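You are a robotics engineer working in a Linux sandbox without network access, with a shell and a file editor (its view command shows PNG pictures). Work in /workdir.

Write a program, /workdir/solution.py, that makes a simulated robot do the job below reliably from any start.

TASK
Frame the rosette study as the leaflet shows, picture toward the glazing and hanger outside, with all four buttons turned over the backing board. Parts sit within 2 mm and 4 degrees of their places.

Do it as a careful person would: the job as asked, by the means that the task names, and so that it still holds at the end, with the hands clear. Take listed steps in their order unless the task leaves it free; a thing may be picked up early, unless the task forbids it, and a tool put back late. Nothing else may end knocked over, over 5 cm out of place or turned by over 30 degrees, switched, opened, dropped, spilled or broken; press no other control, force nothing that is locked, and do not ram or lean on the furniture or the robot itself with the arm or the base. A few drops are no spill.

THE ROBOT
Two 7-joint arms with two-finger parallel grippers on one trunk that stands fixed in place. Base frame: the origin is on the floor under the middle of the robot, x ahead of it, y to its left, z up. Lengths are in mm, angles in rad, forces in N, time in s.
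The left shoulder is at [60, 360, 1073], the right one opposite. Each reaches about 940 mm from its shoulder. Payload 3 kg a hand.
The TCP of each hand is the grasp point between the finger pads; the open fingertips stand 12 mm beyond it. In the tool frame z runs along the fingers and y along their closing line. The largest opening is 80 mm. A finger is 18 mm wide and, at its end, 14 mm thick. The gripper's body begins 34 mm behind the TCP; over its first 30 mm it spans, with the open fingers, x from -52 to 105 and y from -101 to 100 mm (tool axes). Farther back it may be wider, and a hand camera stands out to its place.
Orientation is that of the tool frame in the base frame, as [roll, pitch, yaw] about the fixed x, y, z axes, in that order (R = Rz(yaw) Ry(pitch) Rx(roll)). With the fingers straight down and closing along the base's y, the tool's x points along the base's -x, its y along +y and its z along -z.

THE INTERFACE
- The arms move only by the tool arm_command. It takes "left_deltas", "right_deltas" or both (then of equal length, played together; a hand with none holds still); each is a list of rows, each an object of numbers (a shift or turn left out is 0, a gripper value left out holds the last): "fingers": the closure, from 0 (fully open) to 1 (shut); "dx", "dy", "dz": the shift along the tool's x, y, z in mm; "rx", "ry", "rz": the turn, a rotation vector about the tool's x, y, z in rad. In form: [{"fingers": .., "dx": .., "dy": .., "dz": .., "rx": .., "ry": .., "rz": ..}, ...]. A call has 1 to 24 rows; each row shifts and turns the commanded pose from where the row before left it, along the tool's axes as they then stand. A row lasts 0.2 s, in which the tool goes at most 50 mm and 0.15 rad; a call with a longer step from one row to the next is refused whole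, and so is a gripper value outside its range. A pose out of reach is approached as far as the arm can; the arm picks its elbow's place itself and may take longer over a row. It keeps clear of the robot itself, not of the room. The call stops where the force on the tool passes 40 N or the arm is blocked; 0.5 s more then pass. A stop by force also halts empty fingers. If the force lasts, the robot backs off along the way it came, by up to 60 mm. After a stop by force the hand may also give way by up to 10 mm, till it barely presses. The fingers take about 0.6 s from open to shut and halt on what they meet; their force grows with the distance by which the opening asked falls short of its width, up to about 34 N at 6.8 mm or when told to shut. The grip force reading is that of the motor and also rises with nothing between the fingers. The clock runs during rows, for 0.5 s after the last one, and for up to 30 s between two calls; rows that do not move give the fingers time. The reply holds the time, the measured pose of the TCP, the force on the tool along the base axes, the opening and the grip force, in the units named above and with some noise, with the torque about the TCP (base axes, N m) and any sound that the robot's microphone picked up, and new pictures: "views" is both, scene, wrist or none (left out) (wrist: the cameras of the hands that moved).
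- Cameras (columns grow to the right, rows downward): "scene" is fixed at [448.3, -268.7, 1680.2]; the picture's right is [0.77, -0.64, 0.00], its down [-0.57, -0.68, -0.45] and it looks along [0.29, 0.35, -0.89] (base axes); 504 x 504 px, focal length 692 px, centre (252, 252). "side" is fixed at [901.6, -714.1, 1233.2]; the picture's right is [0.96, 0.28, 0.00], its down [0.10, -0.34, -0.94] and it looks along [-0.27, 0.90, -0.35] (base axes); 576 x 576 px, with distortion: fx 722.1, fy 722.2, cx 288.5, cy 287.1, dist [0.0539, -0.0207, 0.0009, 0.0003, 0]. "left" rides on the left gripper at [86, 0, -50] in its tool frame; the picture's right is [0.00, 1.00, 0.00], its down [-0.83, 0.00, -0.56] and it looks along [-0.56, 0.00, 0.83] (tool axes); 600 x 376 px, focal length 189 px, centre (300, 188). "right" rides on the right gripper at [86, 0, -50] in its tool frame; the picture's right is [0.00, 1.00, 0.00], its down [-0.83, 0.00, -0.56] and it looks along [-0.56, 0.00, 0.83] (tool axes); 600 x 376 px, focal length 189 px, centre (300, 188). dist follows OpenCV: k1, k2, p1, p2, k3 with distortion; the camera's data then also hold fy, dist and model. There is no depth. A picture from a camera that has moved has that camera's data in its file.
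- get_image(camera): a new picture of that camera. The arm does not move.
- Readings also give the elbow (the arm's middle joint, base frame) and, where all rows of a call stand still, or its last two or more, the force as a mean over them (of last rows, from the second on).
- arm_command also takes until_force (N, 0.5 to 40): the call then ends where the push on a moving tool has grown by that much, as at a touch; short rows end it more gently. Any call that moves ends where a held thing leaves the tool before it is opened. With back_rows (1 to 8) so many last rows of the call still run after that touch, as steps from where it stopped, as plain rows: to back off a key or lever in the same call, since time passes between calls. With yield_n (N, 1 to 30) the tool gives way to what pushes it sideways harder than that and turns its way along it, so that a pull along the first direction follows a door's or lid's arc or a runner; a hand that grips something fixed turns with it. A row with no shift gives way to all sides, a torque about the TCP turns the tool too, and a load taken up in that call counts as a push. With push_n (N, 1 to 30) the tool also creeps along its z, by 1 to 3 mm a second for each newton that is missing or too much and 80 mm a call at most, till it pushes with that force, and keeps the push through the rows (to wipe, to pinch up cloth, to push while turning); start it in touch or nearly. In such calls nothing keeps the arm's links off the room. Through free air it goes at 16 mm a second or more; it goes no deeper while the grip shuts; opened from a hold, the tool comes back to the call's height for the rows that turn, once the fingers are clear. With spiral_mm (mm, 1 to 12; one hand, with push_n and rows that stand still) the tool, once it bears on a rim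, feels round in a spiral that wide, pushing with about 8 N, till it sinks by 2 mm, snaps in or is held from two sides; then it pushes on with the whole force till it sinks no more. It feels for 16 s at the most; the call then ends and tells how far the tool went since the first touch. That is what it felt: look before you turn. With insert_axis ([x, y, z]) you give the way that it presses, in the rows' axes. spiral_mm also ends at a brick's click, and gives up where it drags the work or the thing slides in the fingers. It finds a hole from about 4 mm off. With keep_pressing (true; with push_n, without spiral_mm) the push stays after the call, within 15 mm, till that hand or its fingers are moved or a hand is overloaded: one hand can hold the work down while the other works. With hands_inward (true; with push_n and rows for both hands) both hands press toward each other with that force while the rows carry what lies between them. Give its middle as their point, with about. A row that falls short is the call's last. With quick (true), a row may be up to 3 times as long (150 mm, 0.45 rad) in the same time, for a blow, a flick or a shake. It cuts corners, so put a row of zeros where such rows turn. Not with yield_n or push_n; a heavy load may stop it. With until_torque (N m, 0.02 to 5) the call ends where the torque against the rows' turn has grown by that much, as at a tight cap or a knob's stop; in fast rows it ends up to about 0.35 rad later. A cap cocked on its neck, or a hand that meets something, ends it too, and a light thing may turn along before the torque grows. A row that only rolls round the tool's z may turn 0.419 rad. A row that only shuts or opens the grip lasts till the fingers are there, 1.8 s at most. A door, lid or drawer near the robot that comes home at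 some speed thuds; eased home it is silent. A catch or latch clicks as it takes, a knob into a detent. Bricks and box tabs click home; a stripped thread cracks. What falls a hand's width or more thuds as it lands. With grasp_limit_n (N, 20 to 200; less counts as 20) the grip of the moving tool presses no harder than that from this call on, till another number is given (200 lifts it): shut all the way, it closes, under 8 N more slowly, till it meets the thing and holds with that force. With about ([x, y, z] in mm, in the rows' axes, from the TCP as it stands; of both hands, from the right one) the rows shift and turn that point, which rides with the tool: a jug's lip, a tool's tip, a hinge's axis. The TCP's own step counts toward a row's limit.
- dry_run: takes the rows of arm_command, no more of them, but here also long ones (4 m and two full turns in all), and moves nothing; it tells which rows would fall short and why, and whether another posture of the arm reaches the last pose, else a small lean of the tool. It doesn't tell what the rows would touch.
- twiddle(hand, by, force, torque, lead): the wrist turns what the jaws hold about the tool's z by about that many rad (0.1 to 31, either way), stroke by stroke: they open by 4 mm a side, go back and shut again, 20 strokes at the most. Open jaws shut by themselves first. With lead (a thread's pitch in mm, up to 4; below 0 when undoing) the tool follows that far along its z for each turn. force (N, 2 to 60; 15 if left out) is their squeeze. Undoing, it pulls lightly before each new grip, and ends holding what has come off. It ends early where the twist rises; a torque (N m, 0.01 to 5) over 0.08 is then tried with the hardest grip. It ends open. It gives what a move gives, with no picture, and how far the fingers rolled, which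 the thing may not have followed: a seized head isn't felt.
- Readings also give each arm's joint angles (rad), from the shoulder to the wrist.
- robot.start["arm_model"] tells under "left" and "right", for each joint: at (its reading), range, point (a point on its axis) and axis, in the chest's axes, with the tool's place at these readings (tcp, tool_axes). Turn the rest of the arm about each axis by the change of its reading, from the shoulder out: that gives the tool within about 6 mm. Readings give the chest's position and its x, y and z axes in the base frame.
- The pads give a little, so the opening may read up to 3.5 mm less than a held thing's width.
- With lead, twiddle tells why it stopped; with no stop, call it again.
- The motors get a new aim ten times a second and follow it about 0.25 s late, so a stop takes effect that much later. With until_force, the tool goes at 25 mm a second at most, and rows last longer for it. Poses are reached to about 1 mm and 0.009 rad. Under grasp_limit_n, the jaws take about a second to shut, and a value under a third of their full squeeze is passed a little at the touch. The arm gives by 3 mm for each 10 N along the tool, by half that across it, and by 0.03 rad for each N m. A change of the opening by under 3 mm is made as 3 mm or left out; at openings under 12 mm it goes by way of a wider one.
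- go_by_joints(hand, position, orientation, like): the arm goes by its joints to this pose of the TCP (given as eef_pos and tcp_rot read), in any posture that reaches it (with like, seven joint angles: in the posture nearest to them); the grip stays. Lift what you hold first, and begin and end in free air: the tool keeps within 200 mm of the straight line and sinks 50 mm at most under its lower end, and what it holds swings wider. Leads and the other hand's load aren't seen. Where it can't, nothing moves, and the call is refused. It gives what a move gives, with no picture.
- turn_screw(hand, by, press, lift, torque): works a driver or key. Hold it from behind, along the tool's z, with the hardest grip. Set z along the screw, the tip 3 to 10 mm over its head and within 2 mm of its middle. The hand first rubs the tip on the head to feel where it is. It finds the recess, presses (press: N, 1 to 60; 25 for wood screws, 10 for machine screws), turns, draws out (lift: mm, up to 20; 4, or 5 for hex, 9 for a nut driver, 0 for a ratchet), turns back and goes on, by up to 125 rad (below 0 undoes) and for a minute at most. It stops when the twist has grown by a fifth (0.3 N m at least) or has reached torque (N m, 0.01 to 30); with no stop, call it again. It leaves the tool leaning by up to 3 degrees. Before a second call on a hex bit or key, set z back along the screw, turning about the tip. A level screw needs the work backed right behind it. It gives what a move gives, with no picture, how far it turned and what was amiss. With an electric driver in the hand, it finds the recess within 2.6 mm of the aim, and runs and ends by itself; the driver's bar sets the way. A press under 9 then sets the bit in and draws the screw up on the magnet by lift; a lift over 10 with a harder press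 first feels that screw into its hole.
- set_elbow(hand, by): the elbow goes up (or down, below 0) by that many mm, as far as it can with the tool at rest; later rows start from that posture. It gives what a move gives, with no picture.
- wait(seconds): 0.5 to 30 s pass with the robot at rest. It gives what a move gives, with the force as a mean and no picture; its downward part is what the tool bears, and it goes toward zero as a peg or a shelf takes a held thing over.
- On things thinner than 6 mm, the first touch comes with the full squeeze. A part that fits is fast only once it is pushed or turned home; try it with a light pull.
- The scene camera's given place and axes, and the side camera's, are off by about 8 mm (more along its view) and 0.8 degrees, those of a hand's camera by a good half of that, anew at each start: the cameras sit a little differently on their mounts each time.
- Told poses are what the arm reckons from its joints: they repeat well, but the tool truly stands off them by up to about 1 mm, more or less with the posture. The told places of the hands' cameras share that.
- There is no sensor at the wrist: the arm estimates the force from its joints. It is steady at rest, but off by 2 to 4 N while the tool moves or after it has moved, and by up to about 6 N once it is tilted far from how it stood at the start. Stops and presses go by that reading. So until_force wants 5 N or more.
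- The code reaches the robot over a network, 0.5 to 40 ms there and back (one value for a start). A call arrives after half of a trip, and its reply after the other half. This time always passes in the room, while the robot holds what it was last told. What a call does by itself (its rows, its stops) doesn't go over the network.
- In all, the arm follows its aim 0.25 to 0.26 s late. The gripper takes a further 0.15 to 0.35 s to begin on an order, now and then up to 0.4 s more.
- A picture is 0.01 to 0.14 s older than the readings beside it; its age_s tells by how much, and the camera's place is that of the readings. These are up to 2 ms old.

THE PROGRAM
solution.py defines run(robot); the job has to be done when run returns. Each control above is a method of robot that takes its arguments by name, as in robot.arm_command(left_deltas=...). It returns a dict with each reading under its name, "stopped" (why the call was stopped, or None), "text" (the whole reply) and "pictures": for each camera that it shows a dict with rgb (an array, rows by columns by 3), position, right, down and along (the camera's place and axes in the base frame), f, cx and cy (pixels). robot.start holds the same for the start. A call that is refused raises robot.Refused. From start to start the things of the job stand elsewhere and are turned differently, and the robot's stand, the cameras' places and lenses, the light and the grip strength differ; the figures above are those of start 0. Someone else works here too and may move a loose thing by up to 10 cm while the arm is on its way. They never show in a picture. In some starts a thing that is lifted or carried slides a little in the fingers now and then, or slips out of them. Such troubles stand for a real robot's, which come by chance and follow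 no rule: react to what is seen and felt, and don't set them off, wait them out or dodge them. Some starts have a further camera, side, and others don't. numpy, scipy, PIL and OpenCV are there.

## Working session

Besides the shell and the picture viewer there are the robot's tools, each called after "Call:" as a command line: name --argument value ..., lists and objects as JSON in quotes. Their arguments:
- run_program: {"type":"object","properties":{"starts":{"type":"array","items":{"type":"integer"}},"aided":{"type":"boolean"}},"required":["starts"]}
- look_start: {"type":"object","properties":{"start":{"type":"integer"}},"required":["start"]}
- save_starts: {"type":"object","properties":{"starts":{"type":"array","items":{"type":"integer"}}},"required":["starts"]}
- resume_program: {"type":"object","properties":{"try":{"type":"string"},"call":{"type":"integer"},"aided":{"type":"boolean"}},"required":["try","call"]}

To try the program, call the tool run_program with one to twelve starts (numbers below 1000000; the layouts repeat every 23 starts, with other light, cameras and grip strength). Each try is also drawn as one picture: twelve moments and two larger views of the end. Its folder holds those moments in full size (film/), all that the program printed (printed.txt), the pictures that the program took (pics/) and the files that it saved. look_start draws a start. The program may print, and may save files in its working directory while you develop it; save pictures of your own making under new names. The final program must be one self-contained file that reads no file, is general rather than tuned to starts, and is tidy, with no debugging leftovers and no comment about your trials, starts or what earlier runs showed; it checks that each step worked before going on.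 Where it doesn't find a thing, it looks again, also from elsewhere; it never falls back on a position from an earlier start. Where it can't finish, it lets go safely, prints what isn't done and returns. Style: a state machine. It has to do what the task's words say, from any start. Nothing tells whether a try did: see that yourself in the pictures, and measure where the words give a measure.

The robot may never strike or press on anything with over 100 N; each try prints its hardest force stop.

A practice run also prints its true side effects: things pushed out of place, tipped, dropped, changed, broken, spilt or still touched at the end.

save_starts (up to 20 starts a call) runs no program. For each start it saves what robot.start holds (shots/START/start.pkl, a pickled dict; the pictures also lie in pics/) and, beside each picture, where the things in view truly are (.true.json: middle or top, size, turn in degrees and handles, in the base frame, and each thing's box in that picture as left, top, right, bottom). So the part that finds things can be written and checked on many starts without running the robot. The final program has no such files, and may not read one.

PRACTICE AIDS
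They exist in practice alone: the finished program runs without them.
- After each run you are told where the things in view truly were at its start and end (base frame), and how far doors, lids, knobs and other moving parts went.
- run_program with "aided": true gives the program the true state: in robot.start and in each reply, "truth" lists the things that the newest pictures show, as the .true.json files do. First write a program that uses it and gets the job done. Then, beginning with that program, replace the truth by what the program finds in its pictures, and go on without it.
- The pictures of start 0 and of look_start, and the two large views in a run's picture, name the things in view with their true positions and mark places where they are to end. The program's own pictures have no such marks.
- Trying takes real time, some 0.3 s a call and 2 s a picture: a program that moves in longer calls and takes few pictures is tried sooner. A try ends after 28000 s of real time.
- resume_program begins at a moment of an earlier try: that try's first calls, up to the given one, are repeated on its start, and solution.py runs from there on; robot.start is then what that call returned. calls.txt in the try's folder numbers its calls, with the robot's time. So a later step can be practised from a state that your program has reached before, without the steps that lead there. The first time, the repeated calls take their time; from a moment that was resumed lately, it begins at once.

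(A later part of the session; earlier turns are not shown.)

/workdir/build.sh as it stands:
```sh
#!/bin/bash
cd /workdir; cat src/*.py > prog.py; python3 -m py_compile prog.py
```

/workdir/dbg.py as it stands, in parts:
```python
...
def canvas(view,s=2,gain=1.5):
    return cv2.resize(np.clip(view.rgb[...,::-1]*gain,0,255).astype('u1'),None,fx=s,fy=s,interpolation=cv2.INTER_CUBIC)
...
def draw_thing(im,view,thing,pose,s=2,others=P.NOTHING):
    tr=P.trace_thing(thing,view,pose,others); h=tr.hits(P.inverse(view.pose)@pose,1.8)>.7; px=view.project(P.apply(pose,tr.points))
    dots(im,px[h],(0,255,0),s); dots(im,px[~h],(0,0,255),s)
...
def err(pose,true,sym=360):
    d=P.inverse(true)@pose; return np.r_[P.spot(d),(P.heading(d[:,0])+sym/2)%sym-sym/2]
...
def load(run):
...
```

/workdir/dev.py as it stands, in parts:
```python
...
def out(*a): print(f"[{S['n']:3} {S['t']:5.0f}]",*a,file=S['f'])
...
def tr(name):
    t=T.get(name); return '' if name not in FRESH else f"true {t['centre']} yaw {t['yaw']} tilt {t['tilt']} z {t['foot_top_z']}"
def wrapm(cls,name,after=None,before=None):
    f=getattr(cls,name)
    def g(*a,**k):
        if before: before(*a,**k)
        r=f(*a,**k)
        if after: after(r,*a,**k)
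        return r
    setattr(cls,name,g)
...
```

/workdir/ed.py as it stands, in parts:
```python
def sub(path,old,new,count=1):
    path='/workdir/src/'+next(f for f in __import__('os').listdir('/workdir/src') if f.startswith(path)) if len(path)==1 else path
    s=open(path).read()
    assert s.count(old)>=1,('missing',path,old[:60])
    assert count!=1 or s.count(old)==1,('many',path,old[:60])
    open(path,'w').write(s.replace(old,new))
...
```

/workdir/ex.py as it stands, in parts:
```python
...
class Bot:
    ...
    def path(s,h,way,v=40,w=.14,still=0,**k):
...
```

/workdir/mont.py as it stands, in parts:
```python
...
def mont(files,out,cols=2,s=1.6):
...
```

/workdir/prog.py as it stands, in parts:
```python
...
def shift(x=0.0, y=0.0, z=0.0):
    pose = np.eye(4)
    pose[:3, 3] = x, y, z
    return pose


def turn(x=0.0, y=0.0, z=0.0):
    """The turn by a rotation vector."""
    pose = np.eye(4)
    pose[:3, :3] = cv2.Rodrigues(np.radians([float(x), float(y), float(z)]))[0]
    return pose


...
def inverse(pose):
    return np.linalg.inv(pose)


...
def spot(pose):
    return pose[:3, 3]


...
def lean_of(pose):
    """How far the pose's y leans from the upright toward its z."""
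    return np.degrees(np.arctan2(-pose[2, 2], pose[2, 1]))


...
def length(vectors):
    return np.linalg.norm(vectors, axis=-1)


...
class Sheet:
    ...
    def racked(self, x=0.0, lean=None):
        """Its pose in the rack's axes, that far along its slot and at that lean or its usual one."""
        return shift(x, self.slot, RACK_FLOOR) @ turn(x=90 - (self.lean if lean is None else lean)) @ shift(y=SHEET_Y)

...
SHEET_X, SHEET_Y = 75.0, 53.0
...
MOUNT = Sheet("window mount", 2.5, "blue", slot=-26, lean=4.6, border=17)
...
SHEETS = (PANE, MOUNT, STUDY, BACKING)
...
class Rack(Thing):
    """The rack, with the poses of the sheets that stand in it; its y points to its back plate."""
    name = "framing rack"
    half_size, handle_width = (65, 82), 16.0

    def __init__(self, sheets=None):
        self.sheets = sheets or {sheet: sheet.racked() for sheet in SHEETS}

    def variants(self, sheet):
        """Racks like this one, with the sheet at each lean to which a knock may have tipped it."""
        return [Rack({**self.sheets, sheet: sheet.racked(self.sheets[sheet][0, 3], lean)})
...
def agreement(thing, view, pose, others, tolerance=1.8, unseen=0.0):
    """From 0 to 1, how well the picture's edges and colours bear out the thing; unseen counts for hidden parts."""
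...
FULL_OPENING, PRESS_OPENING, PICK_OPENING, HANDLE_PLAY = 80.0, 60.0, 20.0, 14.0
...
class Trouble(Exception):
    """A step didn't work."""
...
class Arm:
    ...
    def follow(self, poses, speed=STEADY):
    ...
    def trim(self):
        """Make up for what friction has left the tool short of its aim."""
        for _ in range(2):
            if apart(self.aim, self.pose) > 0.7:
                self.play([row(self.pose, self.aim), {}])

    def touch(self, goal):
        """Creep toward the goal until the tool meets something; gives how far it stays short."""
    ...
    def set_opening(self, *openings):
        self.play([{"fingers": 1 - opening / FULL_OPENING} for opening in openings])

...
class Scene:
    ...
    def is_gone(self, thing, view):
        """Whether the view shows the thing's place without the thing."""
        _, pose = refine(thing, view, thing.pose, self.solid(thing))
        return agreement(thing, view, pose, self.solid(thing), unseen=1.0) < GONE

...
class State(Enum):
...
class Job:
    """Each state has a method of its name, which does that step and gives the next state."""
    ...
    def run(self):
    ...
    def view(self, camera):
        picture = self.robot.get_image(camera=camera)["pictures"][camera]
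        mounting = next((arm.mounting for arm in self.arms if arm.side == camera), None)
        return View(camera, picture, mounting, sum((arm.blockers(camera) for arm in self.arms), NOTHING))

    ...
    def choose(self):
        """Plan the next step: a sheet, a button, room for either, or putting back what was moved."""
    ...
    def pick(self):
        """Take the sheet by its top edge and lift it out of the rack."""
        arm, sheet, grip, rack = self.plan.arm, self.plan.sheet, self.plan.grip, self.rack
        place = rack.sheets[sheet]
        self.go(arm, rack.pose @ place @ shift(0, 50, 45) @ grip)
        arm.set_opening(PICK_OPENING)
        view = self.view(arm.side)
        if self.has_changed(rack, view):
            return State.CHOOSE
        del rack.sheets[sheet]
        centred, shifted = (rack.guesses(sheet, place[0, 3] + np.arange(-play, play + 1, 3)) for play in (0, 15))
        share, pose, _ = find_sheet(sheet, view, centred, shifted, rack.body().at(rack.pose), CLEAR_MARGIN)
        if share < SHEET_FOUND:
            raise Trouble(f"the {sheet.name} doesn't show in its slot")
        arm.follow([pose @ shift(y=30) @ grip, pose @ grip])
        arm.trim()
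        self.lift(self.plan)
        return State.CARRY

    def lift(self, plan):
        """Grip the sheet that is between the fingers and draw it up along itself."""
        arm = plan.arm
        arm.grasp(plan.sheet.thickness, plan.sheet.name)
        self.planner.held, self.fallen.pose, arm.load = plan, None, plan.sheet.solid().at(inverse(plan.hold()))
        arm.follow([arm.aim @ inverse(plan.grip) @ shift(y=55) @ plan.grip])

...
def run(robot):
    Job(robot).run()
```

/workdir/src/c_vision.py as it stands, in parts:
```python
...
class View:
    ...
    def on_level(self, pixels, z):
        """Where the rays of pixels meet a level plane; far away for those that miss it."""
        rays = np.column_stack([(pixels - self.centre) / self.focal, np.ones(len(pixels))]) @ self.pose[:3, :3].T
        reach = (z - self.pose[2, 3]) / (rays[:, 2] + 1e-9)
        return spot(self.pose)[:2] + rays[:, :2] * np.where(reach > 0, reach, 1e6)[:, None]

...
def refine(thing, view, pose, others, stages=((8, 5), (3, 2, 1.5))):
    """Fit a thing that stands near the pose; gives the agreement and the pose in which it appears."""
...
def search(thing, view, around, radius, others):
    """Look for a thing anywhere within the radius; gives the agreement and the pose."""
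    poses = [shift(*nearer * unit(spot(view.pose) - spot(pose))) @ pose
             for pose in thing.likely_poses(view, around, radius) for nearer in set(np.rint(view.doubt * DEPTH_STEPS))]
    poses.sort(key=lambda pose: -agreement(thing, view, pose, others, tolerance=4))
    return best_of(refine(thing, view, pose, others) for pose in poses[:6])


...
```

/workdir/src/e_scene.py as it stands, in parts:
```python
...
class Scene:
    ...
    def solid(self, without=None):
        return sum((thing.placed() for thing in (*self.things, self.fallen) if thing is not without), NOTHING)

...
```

```bash
cd /workdir && cat > k3.py <<'EOF'
import dbg,prog as P,numpy as np,mont,cv2
np.set_printoptions(precision=1,suppress=True)
V=dbg.load('043_start1112'); ims=[cv2.imread('runs/043_start1112/d130.jpg')]
print([(n,v.camera) for n,v in V.items() if n>125])
tp=P.shift(737,-56,760)@P.turn(z=-25)
for n,v in V.items():
    if n<131: continue
    sc=v.scene; r=sc.rack
    mid=V[132].on_level(V[132].centre[None],760)[0]
    s,p=P.search(r,v,mid,450,sc.solid(r)); s2,p2=P.refine(r,v,tp,sc.solid(r)); s3,p3=P.search(r,v,P.spot(tp),130,sc.solid(r))
    print(n,v.camera,round(s,2),dbg.err(p,tp),round(s2,2),dbg.err(p2,tp),round(s3,2),dbg.err(p3,tp))
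    if n in (132,141,152,160,161):
        im=dbg.canvas(v); dbg.draw_thing(im,v,r,p3); ims.append(im)
mont.mont(ims,'m.png',2,0.7)
EOF
python3 k3.py
```

```text
[(130, 'right'), (132, 'scene'), (133, 'left'), (134, 'right'), (141, 'scene'), (142, 'left'), (143, 'right'), (150, 'scene'), (151, 'left'), (152, 'right'), (159, 'scene'), (160, 'left'), (161, 'right')]
132 scene 0.54 [-360.7  189.7    4.1   70.4] 0.13 [ 2.  -8.2 19.4 -1.4] 0.42 [-75.8 154.9  12.8 157.8]
133 left 0.39 [-434.1   98.9  -19.4  160.1] 0.23 [7.5 6.  8.  3.1] 0.52 [-32.9 123.3  -5.7  70.2]
134 right 0.27 [-237.7   14.8   -0.    70.1] 0.1 [ 0.4  0.6  0.  -0.7] 0.27 [110.6  67.1  -0.  -19.8]
141 scene 0.46 [  10.2  203.4    0.2 -107.8] 0.13 [  0.7 -11.4  21.6  -0.8] 0.39 [-76.6 169.8 -19.6 159.9]
142 left 0.39 [-351.3   73.4  -15.1  160. ] 0.22 [-15.5  13.5  16.3   5.7] 0.39 [-142.8  -27.1    2.6  159.8]
143 right 0.28 [  68.5 -242.7    0.    64.8] 0.0 [-4.  16.9  0.   0.1] 0.53 [58.6 97.8  0.  74.6]
150 scene 0.48 [  10.3  203.1    0.6 -108. ] 0.14 [ 0.3 -5.  15.1  0.2] 0.39 [-73.2 159.4   6.1 157.6]
151 left 0.43 [-347.8   66.4  -22.8  159.9] 0.21 [-7.9  9.1 10.6  5.6] 0.4 [-132.9  -37.4   -4.8  160.4]
152 right 0.39 [ 188.5 -141.     0.  -109.9] 0.25 [ 1.2 -5.7  0.  -1.1] 0.39 [  22.6  105.1   -0.  -141.5]
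159 scene 0.48 [  10.2  203.8   -0.6 -107.7] 0.13 [  1.2 -11.8  21.7  -1.3] 0.41 [-59.3 144.7  23.  150.7]
160 left 0.4 [-171.1  -73.2  -17.6  160.6] 0.13 [ 4.5  2.7 -2.   1.4] 0.41 [ -45.5  106.8  -22.2 -109. ]
161 right 0.35 [-140.6 -335.1   -0.   170.8] 0.25 [-7.  44.5  0.   6. ] 0.55 [ 64.3 114.4   0.   80.6]
```

View /workdir/m.png

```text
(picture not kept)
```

```bash
cd /workdir && grep -c "upright @" src/g_job.py; cat > /tmp/e.py <<'EOF'
import sys; sys.path.insert(0,'/workdir')
from ed import *
sub('g','''        """Take the sheet by its top edge and lift it out of the rack."""''','''        """Take the sheet by its top edge, set it upright so that it can't jam, and lift it out of the rack."""''')
sub('g','''        arm.follow([pose @ shift(y=30) @ grip, pose @ grip])
        arm.trim()
        self.lift(self.plan)
        return State.CARRY
''','''        upright = pose @ shift(y=10 - SHEET_Y) @ turn(x=-lean_of(pose)) @ shift(y=SHEET_Y - 10)
        arm.follow([pose @ shift(y=30) @ grip, pose @ grip, upright @ grip])
        arm.trim()
        self.lift(self.plan)
        if self.scene.is_gone(rack, self.view(arm.side)):
            arm.touch(upright @ grip)
            arm.set_opening(PICK_OPENING)
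            raise Trouble(f"the {sheet.name} hasn't come free of the rack")
        return State.CARRY
''')
EOF
python3 /tmp/e.py && ./build.sh && cat >> lift.py <<'EOF'

def gone_log(P,D):
    def g(r,sc,t,v):
        if t is sc.rack and P.length(P.spot(v.pose)-P.spot(t.pose))<260 and P.length((P.spot(v.pose)-P.spot(t.pose))[:2])<110:
            o=sc.solid(t); f=lambda p: P.agreement(t,v,P.refine(t,v,p,o)[1],o,unseen=1.0)
            D.out(f'NOTE stay {f(t.pose):.2f} raised {f(P.shift(z=55)@t.pose):.2f}',D.tr('framing rack'))
    D.wrapm(P.Scene,'is_gone',g); P.print=lambda *a: D.out('PRINT',*a)
def jam(robot):
    """tilts each sheet against its slot once before the lift."""
    def h(P,D):
        gone_log(P,D); lift=P.Job.lift; left=[1,1,1,1]; choose=P.Job.choose
        P.Job.choose=lambda j: P.State.FINISH if len(j.frame.sheets)>=4 else choose(j)
        def l(j,plan):
            k=P.SHEETS.index(plan.sheet); arm=plan.arm
            if left[k] and plan is j.plan:
                left[k]=0; s=arm.aim@P.inverse(plan.grip)
                arm.follow([s@P.shift(y=-43)@P.turn(x=(4.5,6,4.5,-4.5)[k])@P.shift(y=43)@plan.grip]); D.out('NOTE tilted')
            return lift(j,plan)
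        P.Job.lift=l
    D.run(robot,h)
def plain(robot): D.run(robot,gone_log)
EOF
printf "import sys; sys.path.insert(0,'/workdir')\nfrom lift import jam as run\n" > solution.py; python3 -c "
import prog as P
p=P.MOUNT.racked(); u=p@P.shift(y=-43)@P.turn(x=-P.lean_of(p))@P.shift(y=43); print(P.lean_of(p),P.lean_of(u),P.spot(u))"; sed -n 80,120p dev.py
```

```text
0
-4.599999999999998 3.1431529309566747e-18 [  0.         -25.19801076  60.96778878]
    wrapm(P.Arm,'unwind',before=lambda a: out('NOTE unwind',a.side,a.reply[a.side+'_joint angles']))
    wrapm(P,'camera_mounting',lambda r,f,vs,ps,o: out('  mounting',six(r[0]),[round(P.agreement(f,v,r[1],o),2).item() for v in vs],P.spot(r[1]),tr(f.name)))
    wrapm(P.Job,'stray_foot',lambda r,j,m: out('  leaning','[ok]' if r is None else np.r_[r[:,0].mean(),r[:,1],r[:,2].mean()]))
    wrapm(P.Arm,'touch',lambda r,a,g,**k: out(f'  touch short {r:.1f}',a.reply['stopped'] is not None,a.reply[a.side+'_contact_force']))
    wrapm(P.Arm,'trim',lambda r,a: P.apart(a.aim,a.pose)>1.2 and out('  trim left',six(P.inverse(a.aim)@a.pose)))
    wrapm(P.Job,'let_go',lambda r,j,a,t: out('  turned',np.array(j.frame.turned),[T.get(n+' turn button',{}).get('now') for n in('right','back','left','front')]))
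    P.print=lambda *a: (out('PRINT',*a),print(*a))
def run(robot,hook=None):
    S['f']=open('out.txt','w',buffering=1); install(); t0=time.time()
    if hook: hook(P,sys.modules[__name__])
    try: P.run(Spy(robot))
    except Exception: out(traceback.format_exc()); print('CRASH')
    out(f'real {time.time()-t0:.0f}s cpu {time.process_time():.0f}s')
    pickle.dump(LOG,open('log.pkl','wb')); pickle.dump(Q,open('joints.pkl','wb'))
```

Call:
run_program --starts '[1112,1121,1122,1123]' --aided true

```text
start 1112: the program ran to its end; ended at 382 s after 231 calls; force stops 0; side effects: none; picture: runs/044_start1112/film.png
truly, at the start (base frame, mm): picture frame middle [586.0, 79.0, 769.0], turned 34.0 degrees; glazing pane middle [713.0, -113.0, 821.0], turned -26.0 degrees; window mount middle [729.0, -79.0, 821.0], turned -26.0 degrees; rosette study middle [744.0, -48.0, 821.0], turned -26.0 degrees; backing board middle [760.0, -15.0, 821.0], turned -26.0 degrees; back turn button middle [541.0, 129.0, 782.0], turned to 0.0 degrees (shut 0.0, open 90.0); left turn button middle [518.0, 22.0, 782.0], turned to 0.0 degrees (shut 0.0, open 90.0); right turn button middle [653.0, 136.0, 782.0], turned to 0.0 degrees (shut 0.0, open 90.0); framing leaflet middle [724.0, 287.0, 893.0], turned -44.0 degrees; front turn button middle [630.0, 30.0, 782.0], turned to 0.0 degrees (shut 0.0, open 90.0); framing rack middle [738.0, -60.0, 797.0], turned -26.0 degrees; brush drawer middle [570.0, 202.0, 648.0], slid to 0.0 (shut 0.0, open 300.0)
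truly, at the end (base frame, mm): picture frame middle [571.0, 102.0, 769.0], turned 32.0 degrees; glazing pane middle [571.0, 103.0, 768.0], turned 32.0 degrees; window mount middle [571.0, 103.0, 771.0], turned 32.0 degrees; rosette study middle [571.0, 103.0, 773.0], turned 32.0 degrees; backing board middle [570.0, 102.0, 777.0], turned 32.0 degrees; right turn button middle [640.0, 157.0, 782.0], turned to 0.0 degrees (shut 0.0, open 90.0); front turn button middle [614.0, 51.0, 782.0], turned to 0.0 degrees (shut 0.0, open 90.0); back turn button middle [527.0, 153.0, 782.0], turned to 0.0 degrees (shut 0.0, open 90.0); left turn button middle [502.0, 47.0, 782.0], turned to 0.0 degrees (shut 0.0, open 90.0); framing leaflet middle [724.0, 287.0, 893.0], turned -44.0 degrees; framing rack middle [740.0, -64.0, 797.0], turned -29.0 degrees; brush drawer middle [570.0, 202.0, 648.0], slid to 0.0 (shut 0.0, open 300.0); flower painting middle [999.0, 123.0, 761.0], its own corners [[885.0, 125.0, 762.0], [1012.0, 13.0, 763.0], [1110.0, 120.0, 762.0], [989.0, 233.0, 762.0]], 100% lying open
truly, parts that move: back turn button turns from 0 (shut) to 90 (open) degrees: 0 at the start, 0 to 0 on the way, 0 at the end; left turn button turns from 0 (shut) to 90 (open) degrees: 0 at the start, 0 to 0 on the way, 0 at the end; right turn button turns from 0 (shut) to 90 (open) degrees: 0 at the start, 0 to 0 on the way, 0 at the end; front turn button turns from 0 (shut) to 90 (open) degrees: 0 at the start, 0 to 0 on the way, 0 at the end; brush drawer slides from 0 (shut) to 300 (open) mm: 0 at the start, 0 to 0 on the way, 0 at the end; mixing flap turns from 0 (shut) to 180 (open) degrees: 180 at the start, 180 to 180 on the way, 180 at the end

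start 1121: the program ran to its end; ended at 311 s after 216 calls; force stops 0; side effects: none; picture: runs/044_start1121/film.png
truly, at the start (base frame, mm): picture frame middle [566.0, 183.0, 769.0], turned 99.0 degrees; glazing pane middle [757.0, -63.0, 821.0], turned -52.0 degrees; window mount middle [786.0, -39.0, 821.0], turned -52.0 degrees; rosette study middle [813.0, -18.0, 821.0], turned -52.0 degrees; backing board middle [843.0, 5.0, 821.0], turned -52.0 degrees; framing leaflet middle [756.0, 325.0, 893.0], turned -45.0 degrees; right turn button middle [543.0, 269.0, 782.0], turned to 0.0 degrees (shut 0.0, open 90.0); front turn button middle [630.0, 203.0, 782.0], turned to 0.0 degrees (shut 0.0, open 90.0); back turn button middle [503.0, 163.0, 782.0], turned to 0.0 degrees (shut 0.0, open 90.0); left turn button middle [590.0, 98.0, 782.0], turned to 0.0 degrees (shut 0.0, open 90.0); framing rack middle [804.0, -26.0, 797.0], turned -52.0 degrees
truly, at the end (base frame, mm): picture frame middle [573.0, 192.0, 769.0], turned 99.0 degrees; glazing pane middle [574.0, 191.0, 768.0], turned -81.0 degrees; window mount middle [574.0, 191.0, 771.0], turned -81.0 degrees; rosette study middle [574.0, 191.0, 773.0], turned -81.0 degrees; backing board middle [574.0, 191.0, 777.0], turned -81.0 degrees; left turn button middle [596.0, 106.0, 782.0], turned to 0.0 degrees (shut 0.0, open 90.0); back turn button middle [509.0, 172.0, 782.0], turned to 0.0 degrees (shut 0.0, open 90.0); front turn button middle [637.0, 212.0, 782.0], turned to 0.0 degrees (shut 0.0, open 90.0); right turn button middle [550.0, 277.0, 782.0], turned to 0.0 degrees (shut 0.0, open 90.0); framing leaflet middle [756.0, 325.0, 893.0], turned -45.0 degrees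; brush drawer middle [605.0, 238.0, 648.0], slid to 0.0 (shut 0.0, open 300.0); framing rack middle [807.0, -23.0, 797.0], turned -51.0 degrees
truly, parts that move: right turn button turns from 0 (shut) to 90 (open) degrees: 0 at the start, 0 to 0 on the way, 0 at the end; front turn button turns from 0 (shut) to 90 (open) degrees: 0 at the start, 0 to 0 on the way, 0 at the end; back turn button turns from 0 (shut) to 90 (open) degrees: 0 at the start, 0 to 0 on the way, 0 at the end; left turn button turns from 0 (shut) to 90 (open) degrees: 0 at the start, 0 to 0 on the way, 0 at the end; brush drawer slides from 0 (shut) to 300 (open) mm: 0 at the start, 0 to 0 on the way, 0 at the end

start 1122: the program ran to its end; ended at 293 s after 192 calls; force stops 0; side effects: none; picture: runs/044_start1122/film.png
truly, at the start (base frame, mm): picture frame middle [580.0, -10.0, 769.0], turned 152.0 degrees; glazing pane middle [735.0, -248.0, 821.0], turned -27.0 degrees; window mount middle [752.0, -214.0, 821.0], turned -27.0 degrees; rosette study middle [768.0, -184.0, 821.0], turned -27.0 degrees; backing board middle [785.0, -151.0, 821.0], turned -27.0 degrees; framing leaflet middle [730.0, 151.0, 893.0], turned -45.0 degrees; front turn button middle [602.0, 53.0, 782.0], turned to 0.0 degrees (shut 0.0, open 90.0); right turn button middle [498.0, 22.0, 782.0], turned to 0.0 degrees (shut 0.0, open 90.0); framing rack middle [762.0, -195.0, 797.0], turned -27.0 degrees; back turn button middle [558.0, -73.0, 782.0], turned to 0.0 degrees (shut 0.0, open 90.0); left turn button middle [663.0, -42.0, 782.0], turned to 0.0 degrees (shut 0.0, open 90.0); blank sheet middle [948.0, -410.0, 760.0], its own corners [[836.0, -413.0, 761.0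], [961.0, -521.0, 761.0], [1059.0, -408.0, 761.0], [934.0, -299.0, 761.0]], 100% lying open; brush drawer middle [570.0, 61.0, 648.0], slid to 0.0 (shut 0.0, open 300.0)
truly, at the end (base frame, mm): picture frame middle [582.0, -3.0, 769.0], turned 150.0 degrees; glazing pane middle [583.0, -2.0, 768.0], turned -30.0 degrees; window mount middle [583.0, -2.0, 771.0], turned -31.0 degrees; rosette study middle [583.0, -2.0, 773.0], turned -30.0 degrees; backing board middle [583.0, -3.0, 777.0], turned -30.0 degrees; left turn button middle [663.0, -39.0, 782.0], turned to 0.0 degrees (shut 0.0, open 90.0); back turn button middle [557.0, -65.0, 782.0], turned to 0.0 degrees (shut 0.0, open 90.0); front turn button middle [607.0, 59.0, 782.0], turned to 0.0 degrees (shut 0.0, open 90.0); right turn button middle [501.0, 33.0, 782.0], turned to 0.0 degrees (shut 0.0, open 90.0); framing leaflet middle [730.0, 151.0, 893.0], turned -45.0 degrees; framing rack middle [761.0, -195.0, 797.0], turned -29.0 degrees; brush drawer middle [570.0, 61.0, 648.0], slid to 0.0 (shut 0.0, open 300.0); flower painting middle [999.0, -19.0, 761.0], its own corners [[885.0, -16.0, 762.0], [1012.0, -128.0, 763.0], [1110.0, -22.0, 762.0], [990.0, 91.0, 762.0]], 100% lying open
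truly, parts that move: front turn button turns from 0 (shut) to 90 (open) degrees: 0 at the start, 0 to 0 on the way, 0 at the end; right turn button turns from 0 (shut) to 90 (open) degrees: 0 at the start, 0 to 0 on the way, 0 at the end; back turn button turns from 0 (shut) to 90 (open) degrees: 0 at the start, 0 to 0 on the way, 0 at the end; left turn button turns from 0 (shut) to 90 (open) degrees: 0 at the start, 0 to 0 on the way, 0 at the end; brush drawer slides from 0 (shut) to 300 (open) mm: 0 at the start, 0 to 0 on the way, 0 at the end; mixing flap turns from 0 (shut) to 180 (open) degrees: 180 at the start, 180 to 180 on the way, 180 at the end; small watercolour block cover turns from 0 (shut) to 180 (open) degrees: -0 at the start, -0 to -0 on the way, -0 at the end

start 1123: the program ran to its end; ended at 311 s after 198 calls; force stops 0; side effects: none; picture: runs/044_start1123/film.png
truly, at the start (base frame, mm): picture frame middle [442.0, -305.0, 769.0], turned -94.0 degrees; glazing pane middle [381.0, -644.0, 821.0], turned -73.0 degrees; window mount middle [417.0, -634.0, 821.0], turned -73.0 degrees; rosette study middle [450.0, -624.0, 821.0], turned -73.0 degrees; backing board middle [485.0, -613.0, 821.0], turned -73.0 degrees; left turn button middle [437.0, -216.0, 782.0], turned to 0.0 degrees (shut 0.0, open 90.0); right turn button middle [446.0, -393.0, 782.0], turned to 0.0 degrees (shut 0.0, open 90.0); framing rack middle [438.0, -627.0, 797.0], turned -73.0 degrees; front turn button middle [375.0, -310.0, 782.0], turned to 0.0 degrees (shut 0.0, open 90.0); back turn button middle [508.0, -299.0, 782.0], turned to 0.0 degrees (shut 0.0, open 90.0); framing leaflet middle [665.0, -305.0, 893.0], turned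 -90.0 degrees; brush drawer middle [496.0, -260.0, 648.0], slid to 0.0 (shut 0.0, open 300.0)
truly, at the end (base frame, mm): picture frame middle [434.0, -303.0, 769.0], turned -95.0 degrees; glazing pane middle [433.0, -302.0, 768.0], turned 85.0 degrees; window mount middle [433.0, -303.0, 771.0], turned 84.0 degrees; rosette study middle [433.0, -302.0, 773.0], turned 84.0 degrees; backing board middle [433.0, -302.0, 777.0], turned 84.0 degrees; left turn button middle [432.0, -214.0, 782.0], turned to 0.0 degrees (shut 0.0, open 90.0); back turn button middle [500.0, -299.0, 782.0], turned to 0.0 degrees (shut 0.0, open 90.0); front turn button middle [367.0, -306.0, 782.0], turned to 0.0 degrees (shut 0.0, open 90.0); right turn button middle [435.0, -391.0, 782.0], turned to 0.0 degrees (shut 0.0, open 90.0); framing leaflet middle [665.0, -305.0, 893.0], turned -90.0 degrees; brush drawer middle [496.0, -260.0, 648.0], slid to 0.0 (shut 0.0, open 300.0); framing rack middle [433.0, -626.0, 797.0], turned -73.0 degrees
truly, parts that move: left turn button turns from 0 (shut) to 90 (open) degrees: 0 at the start, 0 to 0 on the way, 0 at the end; right turn button turns from 0 (shut) to 90 (open) degrees: 0 at the start, 0 to 0 on the way, 0 at the end; front turn button turns from 0 (shut) to 90 (open) degrees: 0 at the start, 0 to 0 on the way, 0 at the end; back turn button turns from 0 (shut) to 90 (open) degrees: 0 at the start, 0 to 0 on the way, 0 at the end; brush drawer slides from 0 (shut) to 300 (open) mm: 0 at the start, 0 to 0 on the way, 0 at the end; mixing flap turns from 0 (shut) to 180 (open) degrees: 180 at the start, 180 to 180 on the way, 180 at the end
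```

```bash
cd /workdir && cp prog.py solution.py; for s in 1112 1121 1122 1123; do echo == $s; grep "PRINT\|NOTE\|PICK\|trim left\|see  rack" runs/044_start$s/out.txt | grep -v tilted | cut -c1-170; done
```

```text
== 1112
[ 30    86] PICK glazing pane right u-42 g0 h0
[ 34    90]   see  rack 0.74 moved 2.2 err [ 0.7 -0.8 -0.   0.8]
[ 37    96]   trim left [ 0.8  0.2 -0.3 -0.1 -0.1  0.1]
[ 47   108]   trim left [-0.5 -0.7  0.2 -0.2  0.2 -0.2]
[ 66   138] PICK window mount right u-42 g0 h0
[ 70   143]   see  rack 0.63 moved 4.3 err [-0.4 -0.8  0.  -0.3]
[ 73   155]   trim left [-0.2 -0.3 -0.1  0.   0.5 -0.1]
[ 77   158] NOTE gone framing rack
[ 80   167] PRINT pick: the window mount hasn't come free of the rack
[ 97   182] NOTE fallen 0.75 [723.6 -86.1 821.2] yaw -26 tilt 90 true [725.0, -86.0, 821.0] yaw -26.0 tilt 90 z [768.0, 874.0]
[ 97   182]   see  rack 0.81 moved 2.2 err [-0.3 -1.6 -0.  -0.2]
[ 97   182] PICK window mount right u-42 g-15 h0
[101   192]   see  rack 0.72 moved 1.5 err [ 0.3 -0.7 -0.  -0.4]
[113   210]   trim left [-0.  -0.6 -0.5  0.1 -0.1 -0.4]
[132   240] PICK rosette study right u-42 g0 h0
[136   244]   see  rack 0.78 moved 0.4 err [ 0.3 -1.  -0.  -0.5]
[167   292] PICK backing board right u-42 g-15 h0
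[171   296]   see  rack 0.75 moved 1.5 err [-0.3 -1.3 -0.  -0.3]
[174   301]   trim left [ 0.2 -0.9  0.4 -0.3 -0.2  0.3]
[178   305] NOTE gone framing rack
[180   310] PRINT pick: the backing board hasn't come free of the rack
[196   324] NOTE fallen 0.82 [775.4 -31.7 820.9] yaw -29 tilt 90 true [777.0, -31.0, 821.0] yaw -29.0 tilt 90 z [768.0, 874.0]
[196   324]   see  rack 0.81 moved 9.7 err [ 0.  -1.1 -0.  -0.4]
[196   324] PICK backing board right u-42 g0 h0
[200   334]   see  rack 0.83 moved 0.3 err [-0.  -0.8 -0.  -0.4]
[231   382] PRINT Not done: 4 of the buttons aren't turned.
[231   382] PRINT Not done: the picture frame isn't back in its place.
== 1121
[ 18    29] PICK glazing pane left u-42 g-15 h180
[ 22    40]   see  rack 0.75 moved 10.2 err [-1.5  1.3 -0.1  0.1]
[ 35    56]   trim left [-0.5  0.  -0.   0.4 -0.4  0.2]
[ 54    88] PICK window mount left u-42 g-15 h180
[ 58    92]   see  rack 0.73 moved 1.8 err [-0.8  1.  -0.  -0.2]
[ 65   102] NOTE gone framing rack
[ 68   110] PRINT pick: the window mount hasn't come free of the rack
[ 85   126] NOTE fallen 0.73 [779.3 -42.3 820.8] yaw -52 tilt 84 true [779.0, -44.0, 821.0] yaw -52.0 tilt 85 z [768.0, 874.0]
[ 85   126]   see  rack 0.74 moved 0.8 err [-0.7  1.6  0.  -0.3]
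[ 85   126] PICK window mount left u-42 g0 h180
[ 89   134]   see  rack 0.72 moved 0.6 err [-0.9  2.   0.  -0.4]
[ 92   140]   trim left [ 0.5 -0.1 -0.5  0.  -0.4  0.5]
[120   180] PICK rosette study left u-42 g-15 h180
[124   184]   see  rack 0.75 moved 0.7 err [-1.7  0.9 -0.  -0.6]
[136   201]   trim left [ 0.7 -0.2 -0.8  0.4  0.2 -0.1]
[155   231] PICK backing board left u-42 g-15 h180
[159   235]   see  rack 0.80 moved 0.7 err [-1.1  0.8 -0.   0.5]
[162   241]   trim left [ 0.2 -0.6 -0.  -0.1  0.2 -0.4]
[196   280]   trim left [ 0.4 -0.7 -0.1 -0.1 -0.1  0.4]
[216   311] PRINT Not done: 4 of the buttons aren't turned.
== 1122
[ 18    31] PICK glazing pane right u-42 g0 h180
[ 23    44]   see  rack 0.74 moved 1.9 err [ 0.9  0.6 -0.  -0.6]
[ 55    92] PICK window mount right u-42 g0 h180
[ 59    96]   see  rack 0.65 moved 1.2 err [ 0.8  0.3  0.  -0.6]
[ 62   108]   trim left [ 0.1 -0.  -0.6 -0.3  0.2 -0.1]
[ 66   112] NOTE gone framing rack
[ 68   119] PRINT pick: the window mount hasn't come free of the rack
[ 85   133] NOTE fallen 0.75 [ 749.3 -216.6  821.3] yaw -28 tilt 88 true [749.0, -217.0, 821.0] yaw -28.0 tilt 92 z [768.0, 874.0]
[ 85   133]   see  rack 0.62 moved 0.9 err [0.6 1.5 0.  0.5]
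[ 85   133] PICK window mount right u-42 g15 h180
[ 89   146]   see  rack 0.79 moved 1.3 err [ 1.   0.7  0.  -0.3]
[120   191] PICK rosette study right u-42 g0 h180
[124   195]   see  rack 0.82 moved 0.7 err [ 1.6  0.9  0.  -0.3]
[137   211]   trim left [-0.2  0.5 -0.6  0.2 -0.1  0.3]
[156   242] PICK backing board right u-42 g0 h180
[160   246]   see  rack 0.78 moved 2.2 err [ 0.6 -0.3 -0.  -0.7]
[192   293] PRINT Not done: 4 of the buttons aren't turned.
== 1123
[ 18    31] PICK glazing pane right u-42 g0 h0
[ 23    46]   see  rack 0.75 moved 4.9 err [-0.5 -0.3 -0.  -0. ]
[ 26    52]   trim left [-0.2 -0.8  0.6 -0.1 -0.3  0.3]
[ 56    97] PICK window mount right u-42 g0 h0
[ 60   103]   see  rack 0.65 moved 3.8 err [-0.5 -0.3 -0.  -0.4]
[ 63   115]   trim left [ 0.3 -0.6 -0.4 -0.1 -0.3 -0.1]
[ 67   118] NOTE gone framing rack
[ 70   126] PRINT pick: the window mount hasn't come free of the rack
[ 87   140] NOTE fallen 0.73 [ 408.1 -634.4  822. ] yaw -74 tilt 90 true [409.0, -635.0, 821.0] yaw -74.0 tilt 90 z [768.0, 874.0]
[ 87   140]   see  rack 0.76 moved 3.1 err [-2.3 -0.3 -0.   0.5]
[ 87   140] PICK window mount right u-42 g15 h0
[ 91   150]   see  rack 0.73 moved 0.9 err [-2.2 -0.1 -0.   0.2]
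[ 94   156]   trim left [ 0.1  0.3  0.6  0.3 -0.1  0. ]
[104   169]   trim left [ 0.3  0.2 -0.9 -0.   0.3 -0.1]
[123   198] PICK rosette study right u-42 g0 h0
[127   205]   see  rack 0.77 moved 1.7 err [-0.6 -0.  -0.   0.3]
[141   224]   trim left [ 0.3  0.6 -0.8  0.1 -0.2 -0.1]
[160   254] PICK backing board right u-42 g0 h0
[164   260]   see  rack 0.77 moved 0.9 err [ 0.1 -0.8 -0.   0.1]
[178   280]   trim left [-0.4 -0.7 -0.4 -0.1  0.1  0.3]
[198   311] PRINT Not done: 4 of the buttons aren't turned.
```

```bash
cd /workdir && cat > k4.py <<'EOF'
import dbg,prog as P,numpy as np,mont,glob,re,sys
np.set_printoptions(precision=1,suppress=True)
ims=[]
for d in sorted(glob.glob(f'/workdir/runs/{sys.argv[1]}*')):
    run=d.split('/')[-1]; V=dbg.load(run); o=[]
    for l in open(d+'/out.txt'):
        if 'CARRY' in l or 'NOTE gone framing' in l:
            n=int(l[1:4])
            if n not in V: continue
            v=V[n]; sc=v.scene; t=sc.rack; ot=sc.solid(t); p=P.refine(t,v,t.pose,ot)[1]
            a=P.agreement(t,v,p,ot,unseen=1.0)
            o.append(f"{len(t.sheets)}:{a:.2f}{'G' if 'gone' in l else ''}")
            if 'gone' in l and len(ims)<5 or a<.6 and len(ims)<6: im=dbg.canvas(v); dbg.draw_thing(im,v,t,p); ims.append(im)
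    print(run,*o)
if ims: mont.mont(ims,'m.png',3,0.5)
EOF
python3 k4.py 044
```

```text
044_start1112 3:0.66 2:0.21G 2:0.72 1:0.74 0:0.30G 0:0.85
044_start1121 3:0.73 2:0.37G 2:0.72 1:0.73 0:0.82
044_start1122 3:0.72 2:0.20G 2:0.72 1:0.71 0:0.82
044_start1123 3:0.66 2:0.22G 2:0.70 1:0.74 0:0.78
```

View /workdir/m.png

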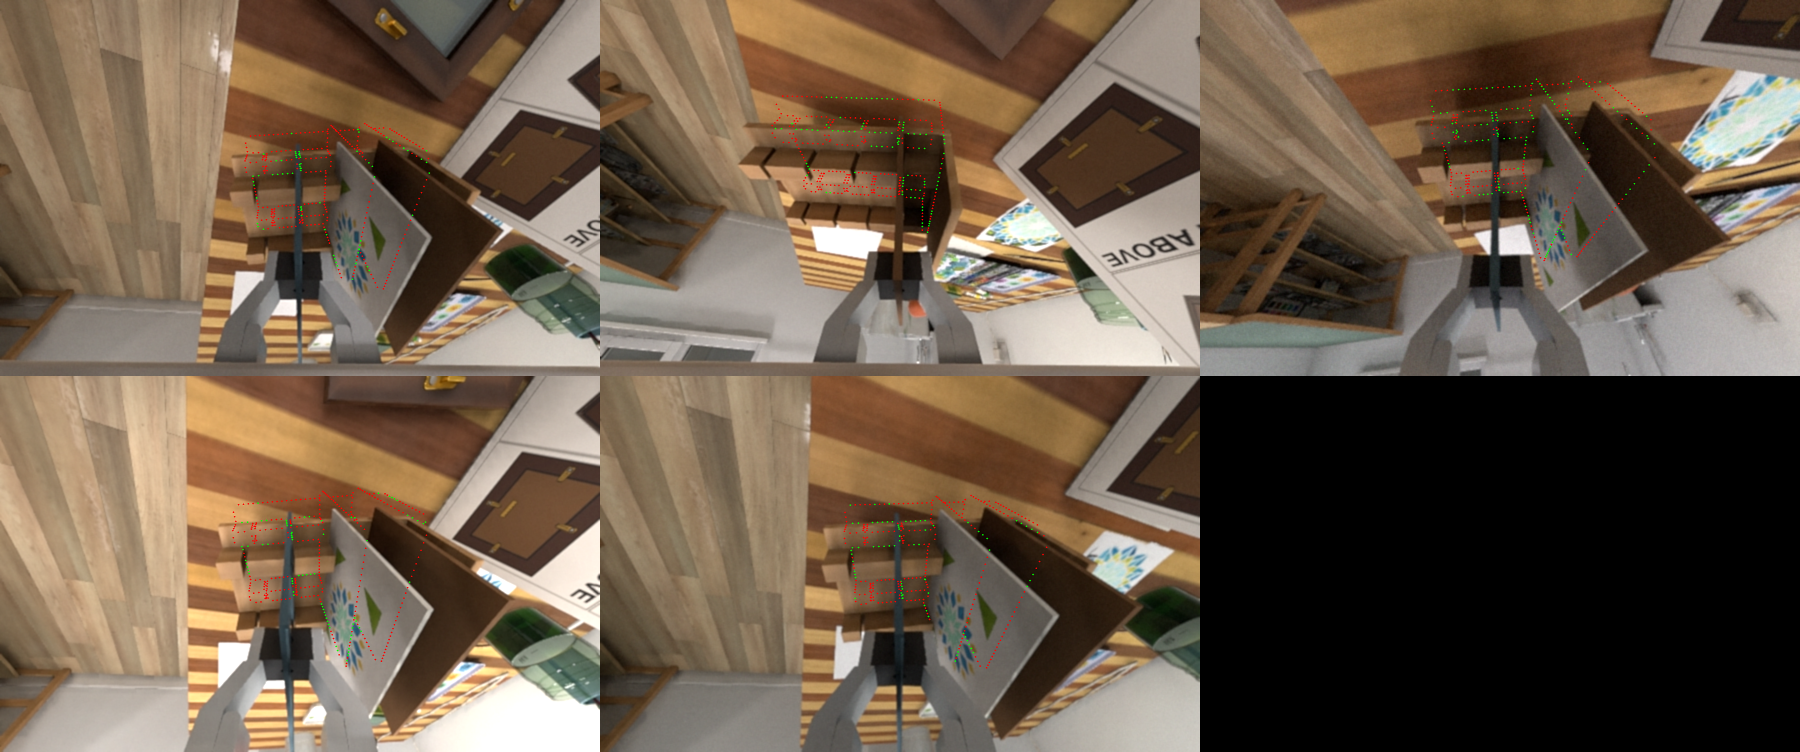

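```bash
cd /workdir && ./build.sh && rm -rf src_v8 && cp -r src src_v8 && cp prog.py solution.py && awk 'length>120' solution.py; python3 -m pyflakes solution.py 2>/dev/null; md5sum solution.py
```

```text
d23e52beb368f315beea6d0ee5a096bc  solution.py
```

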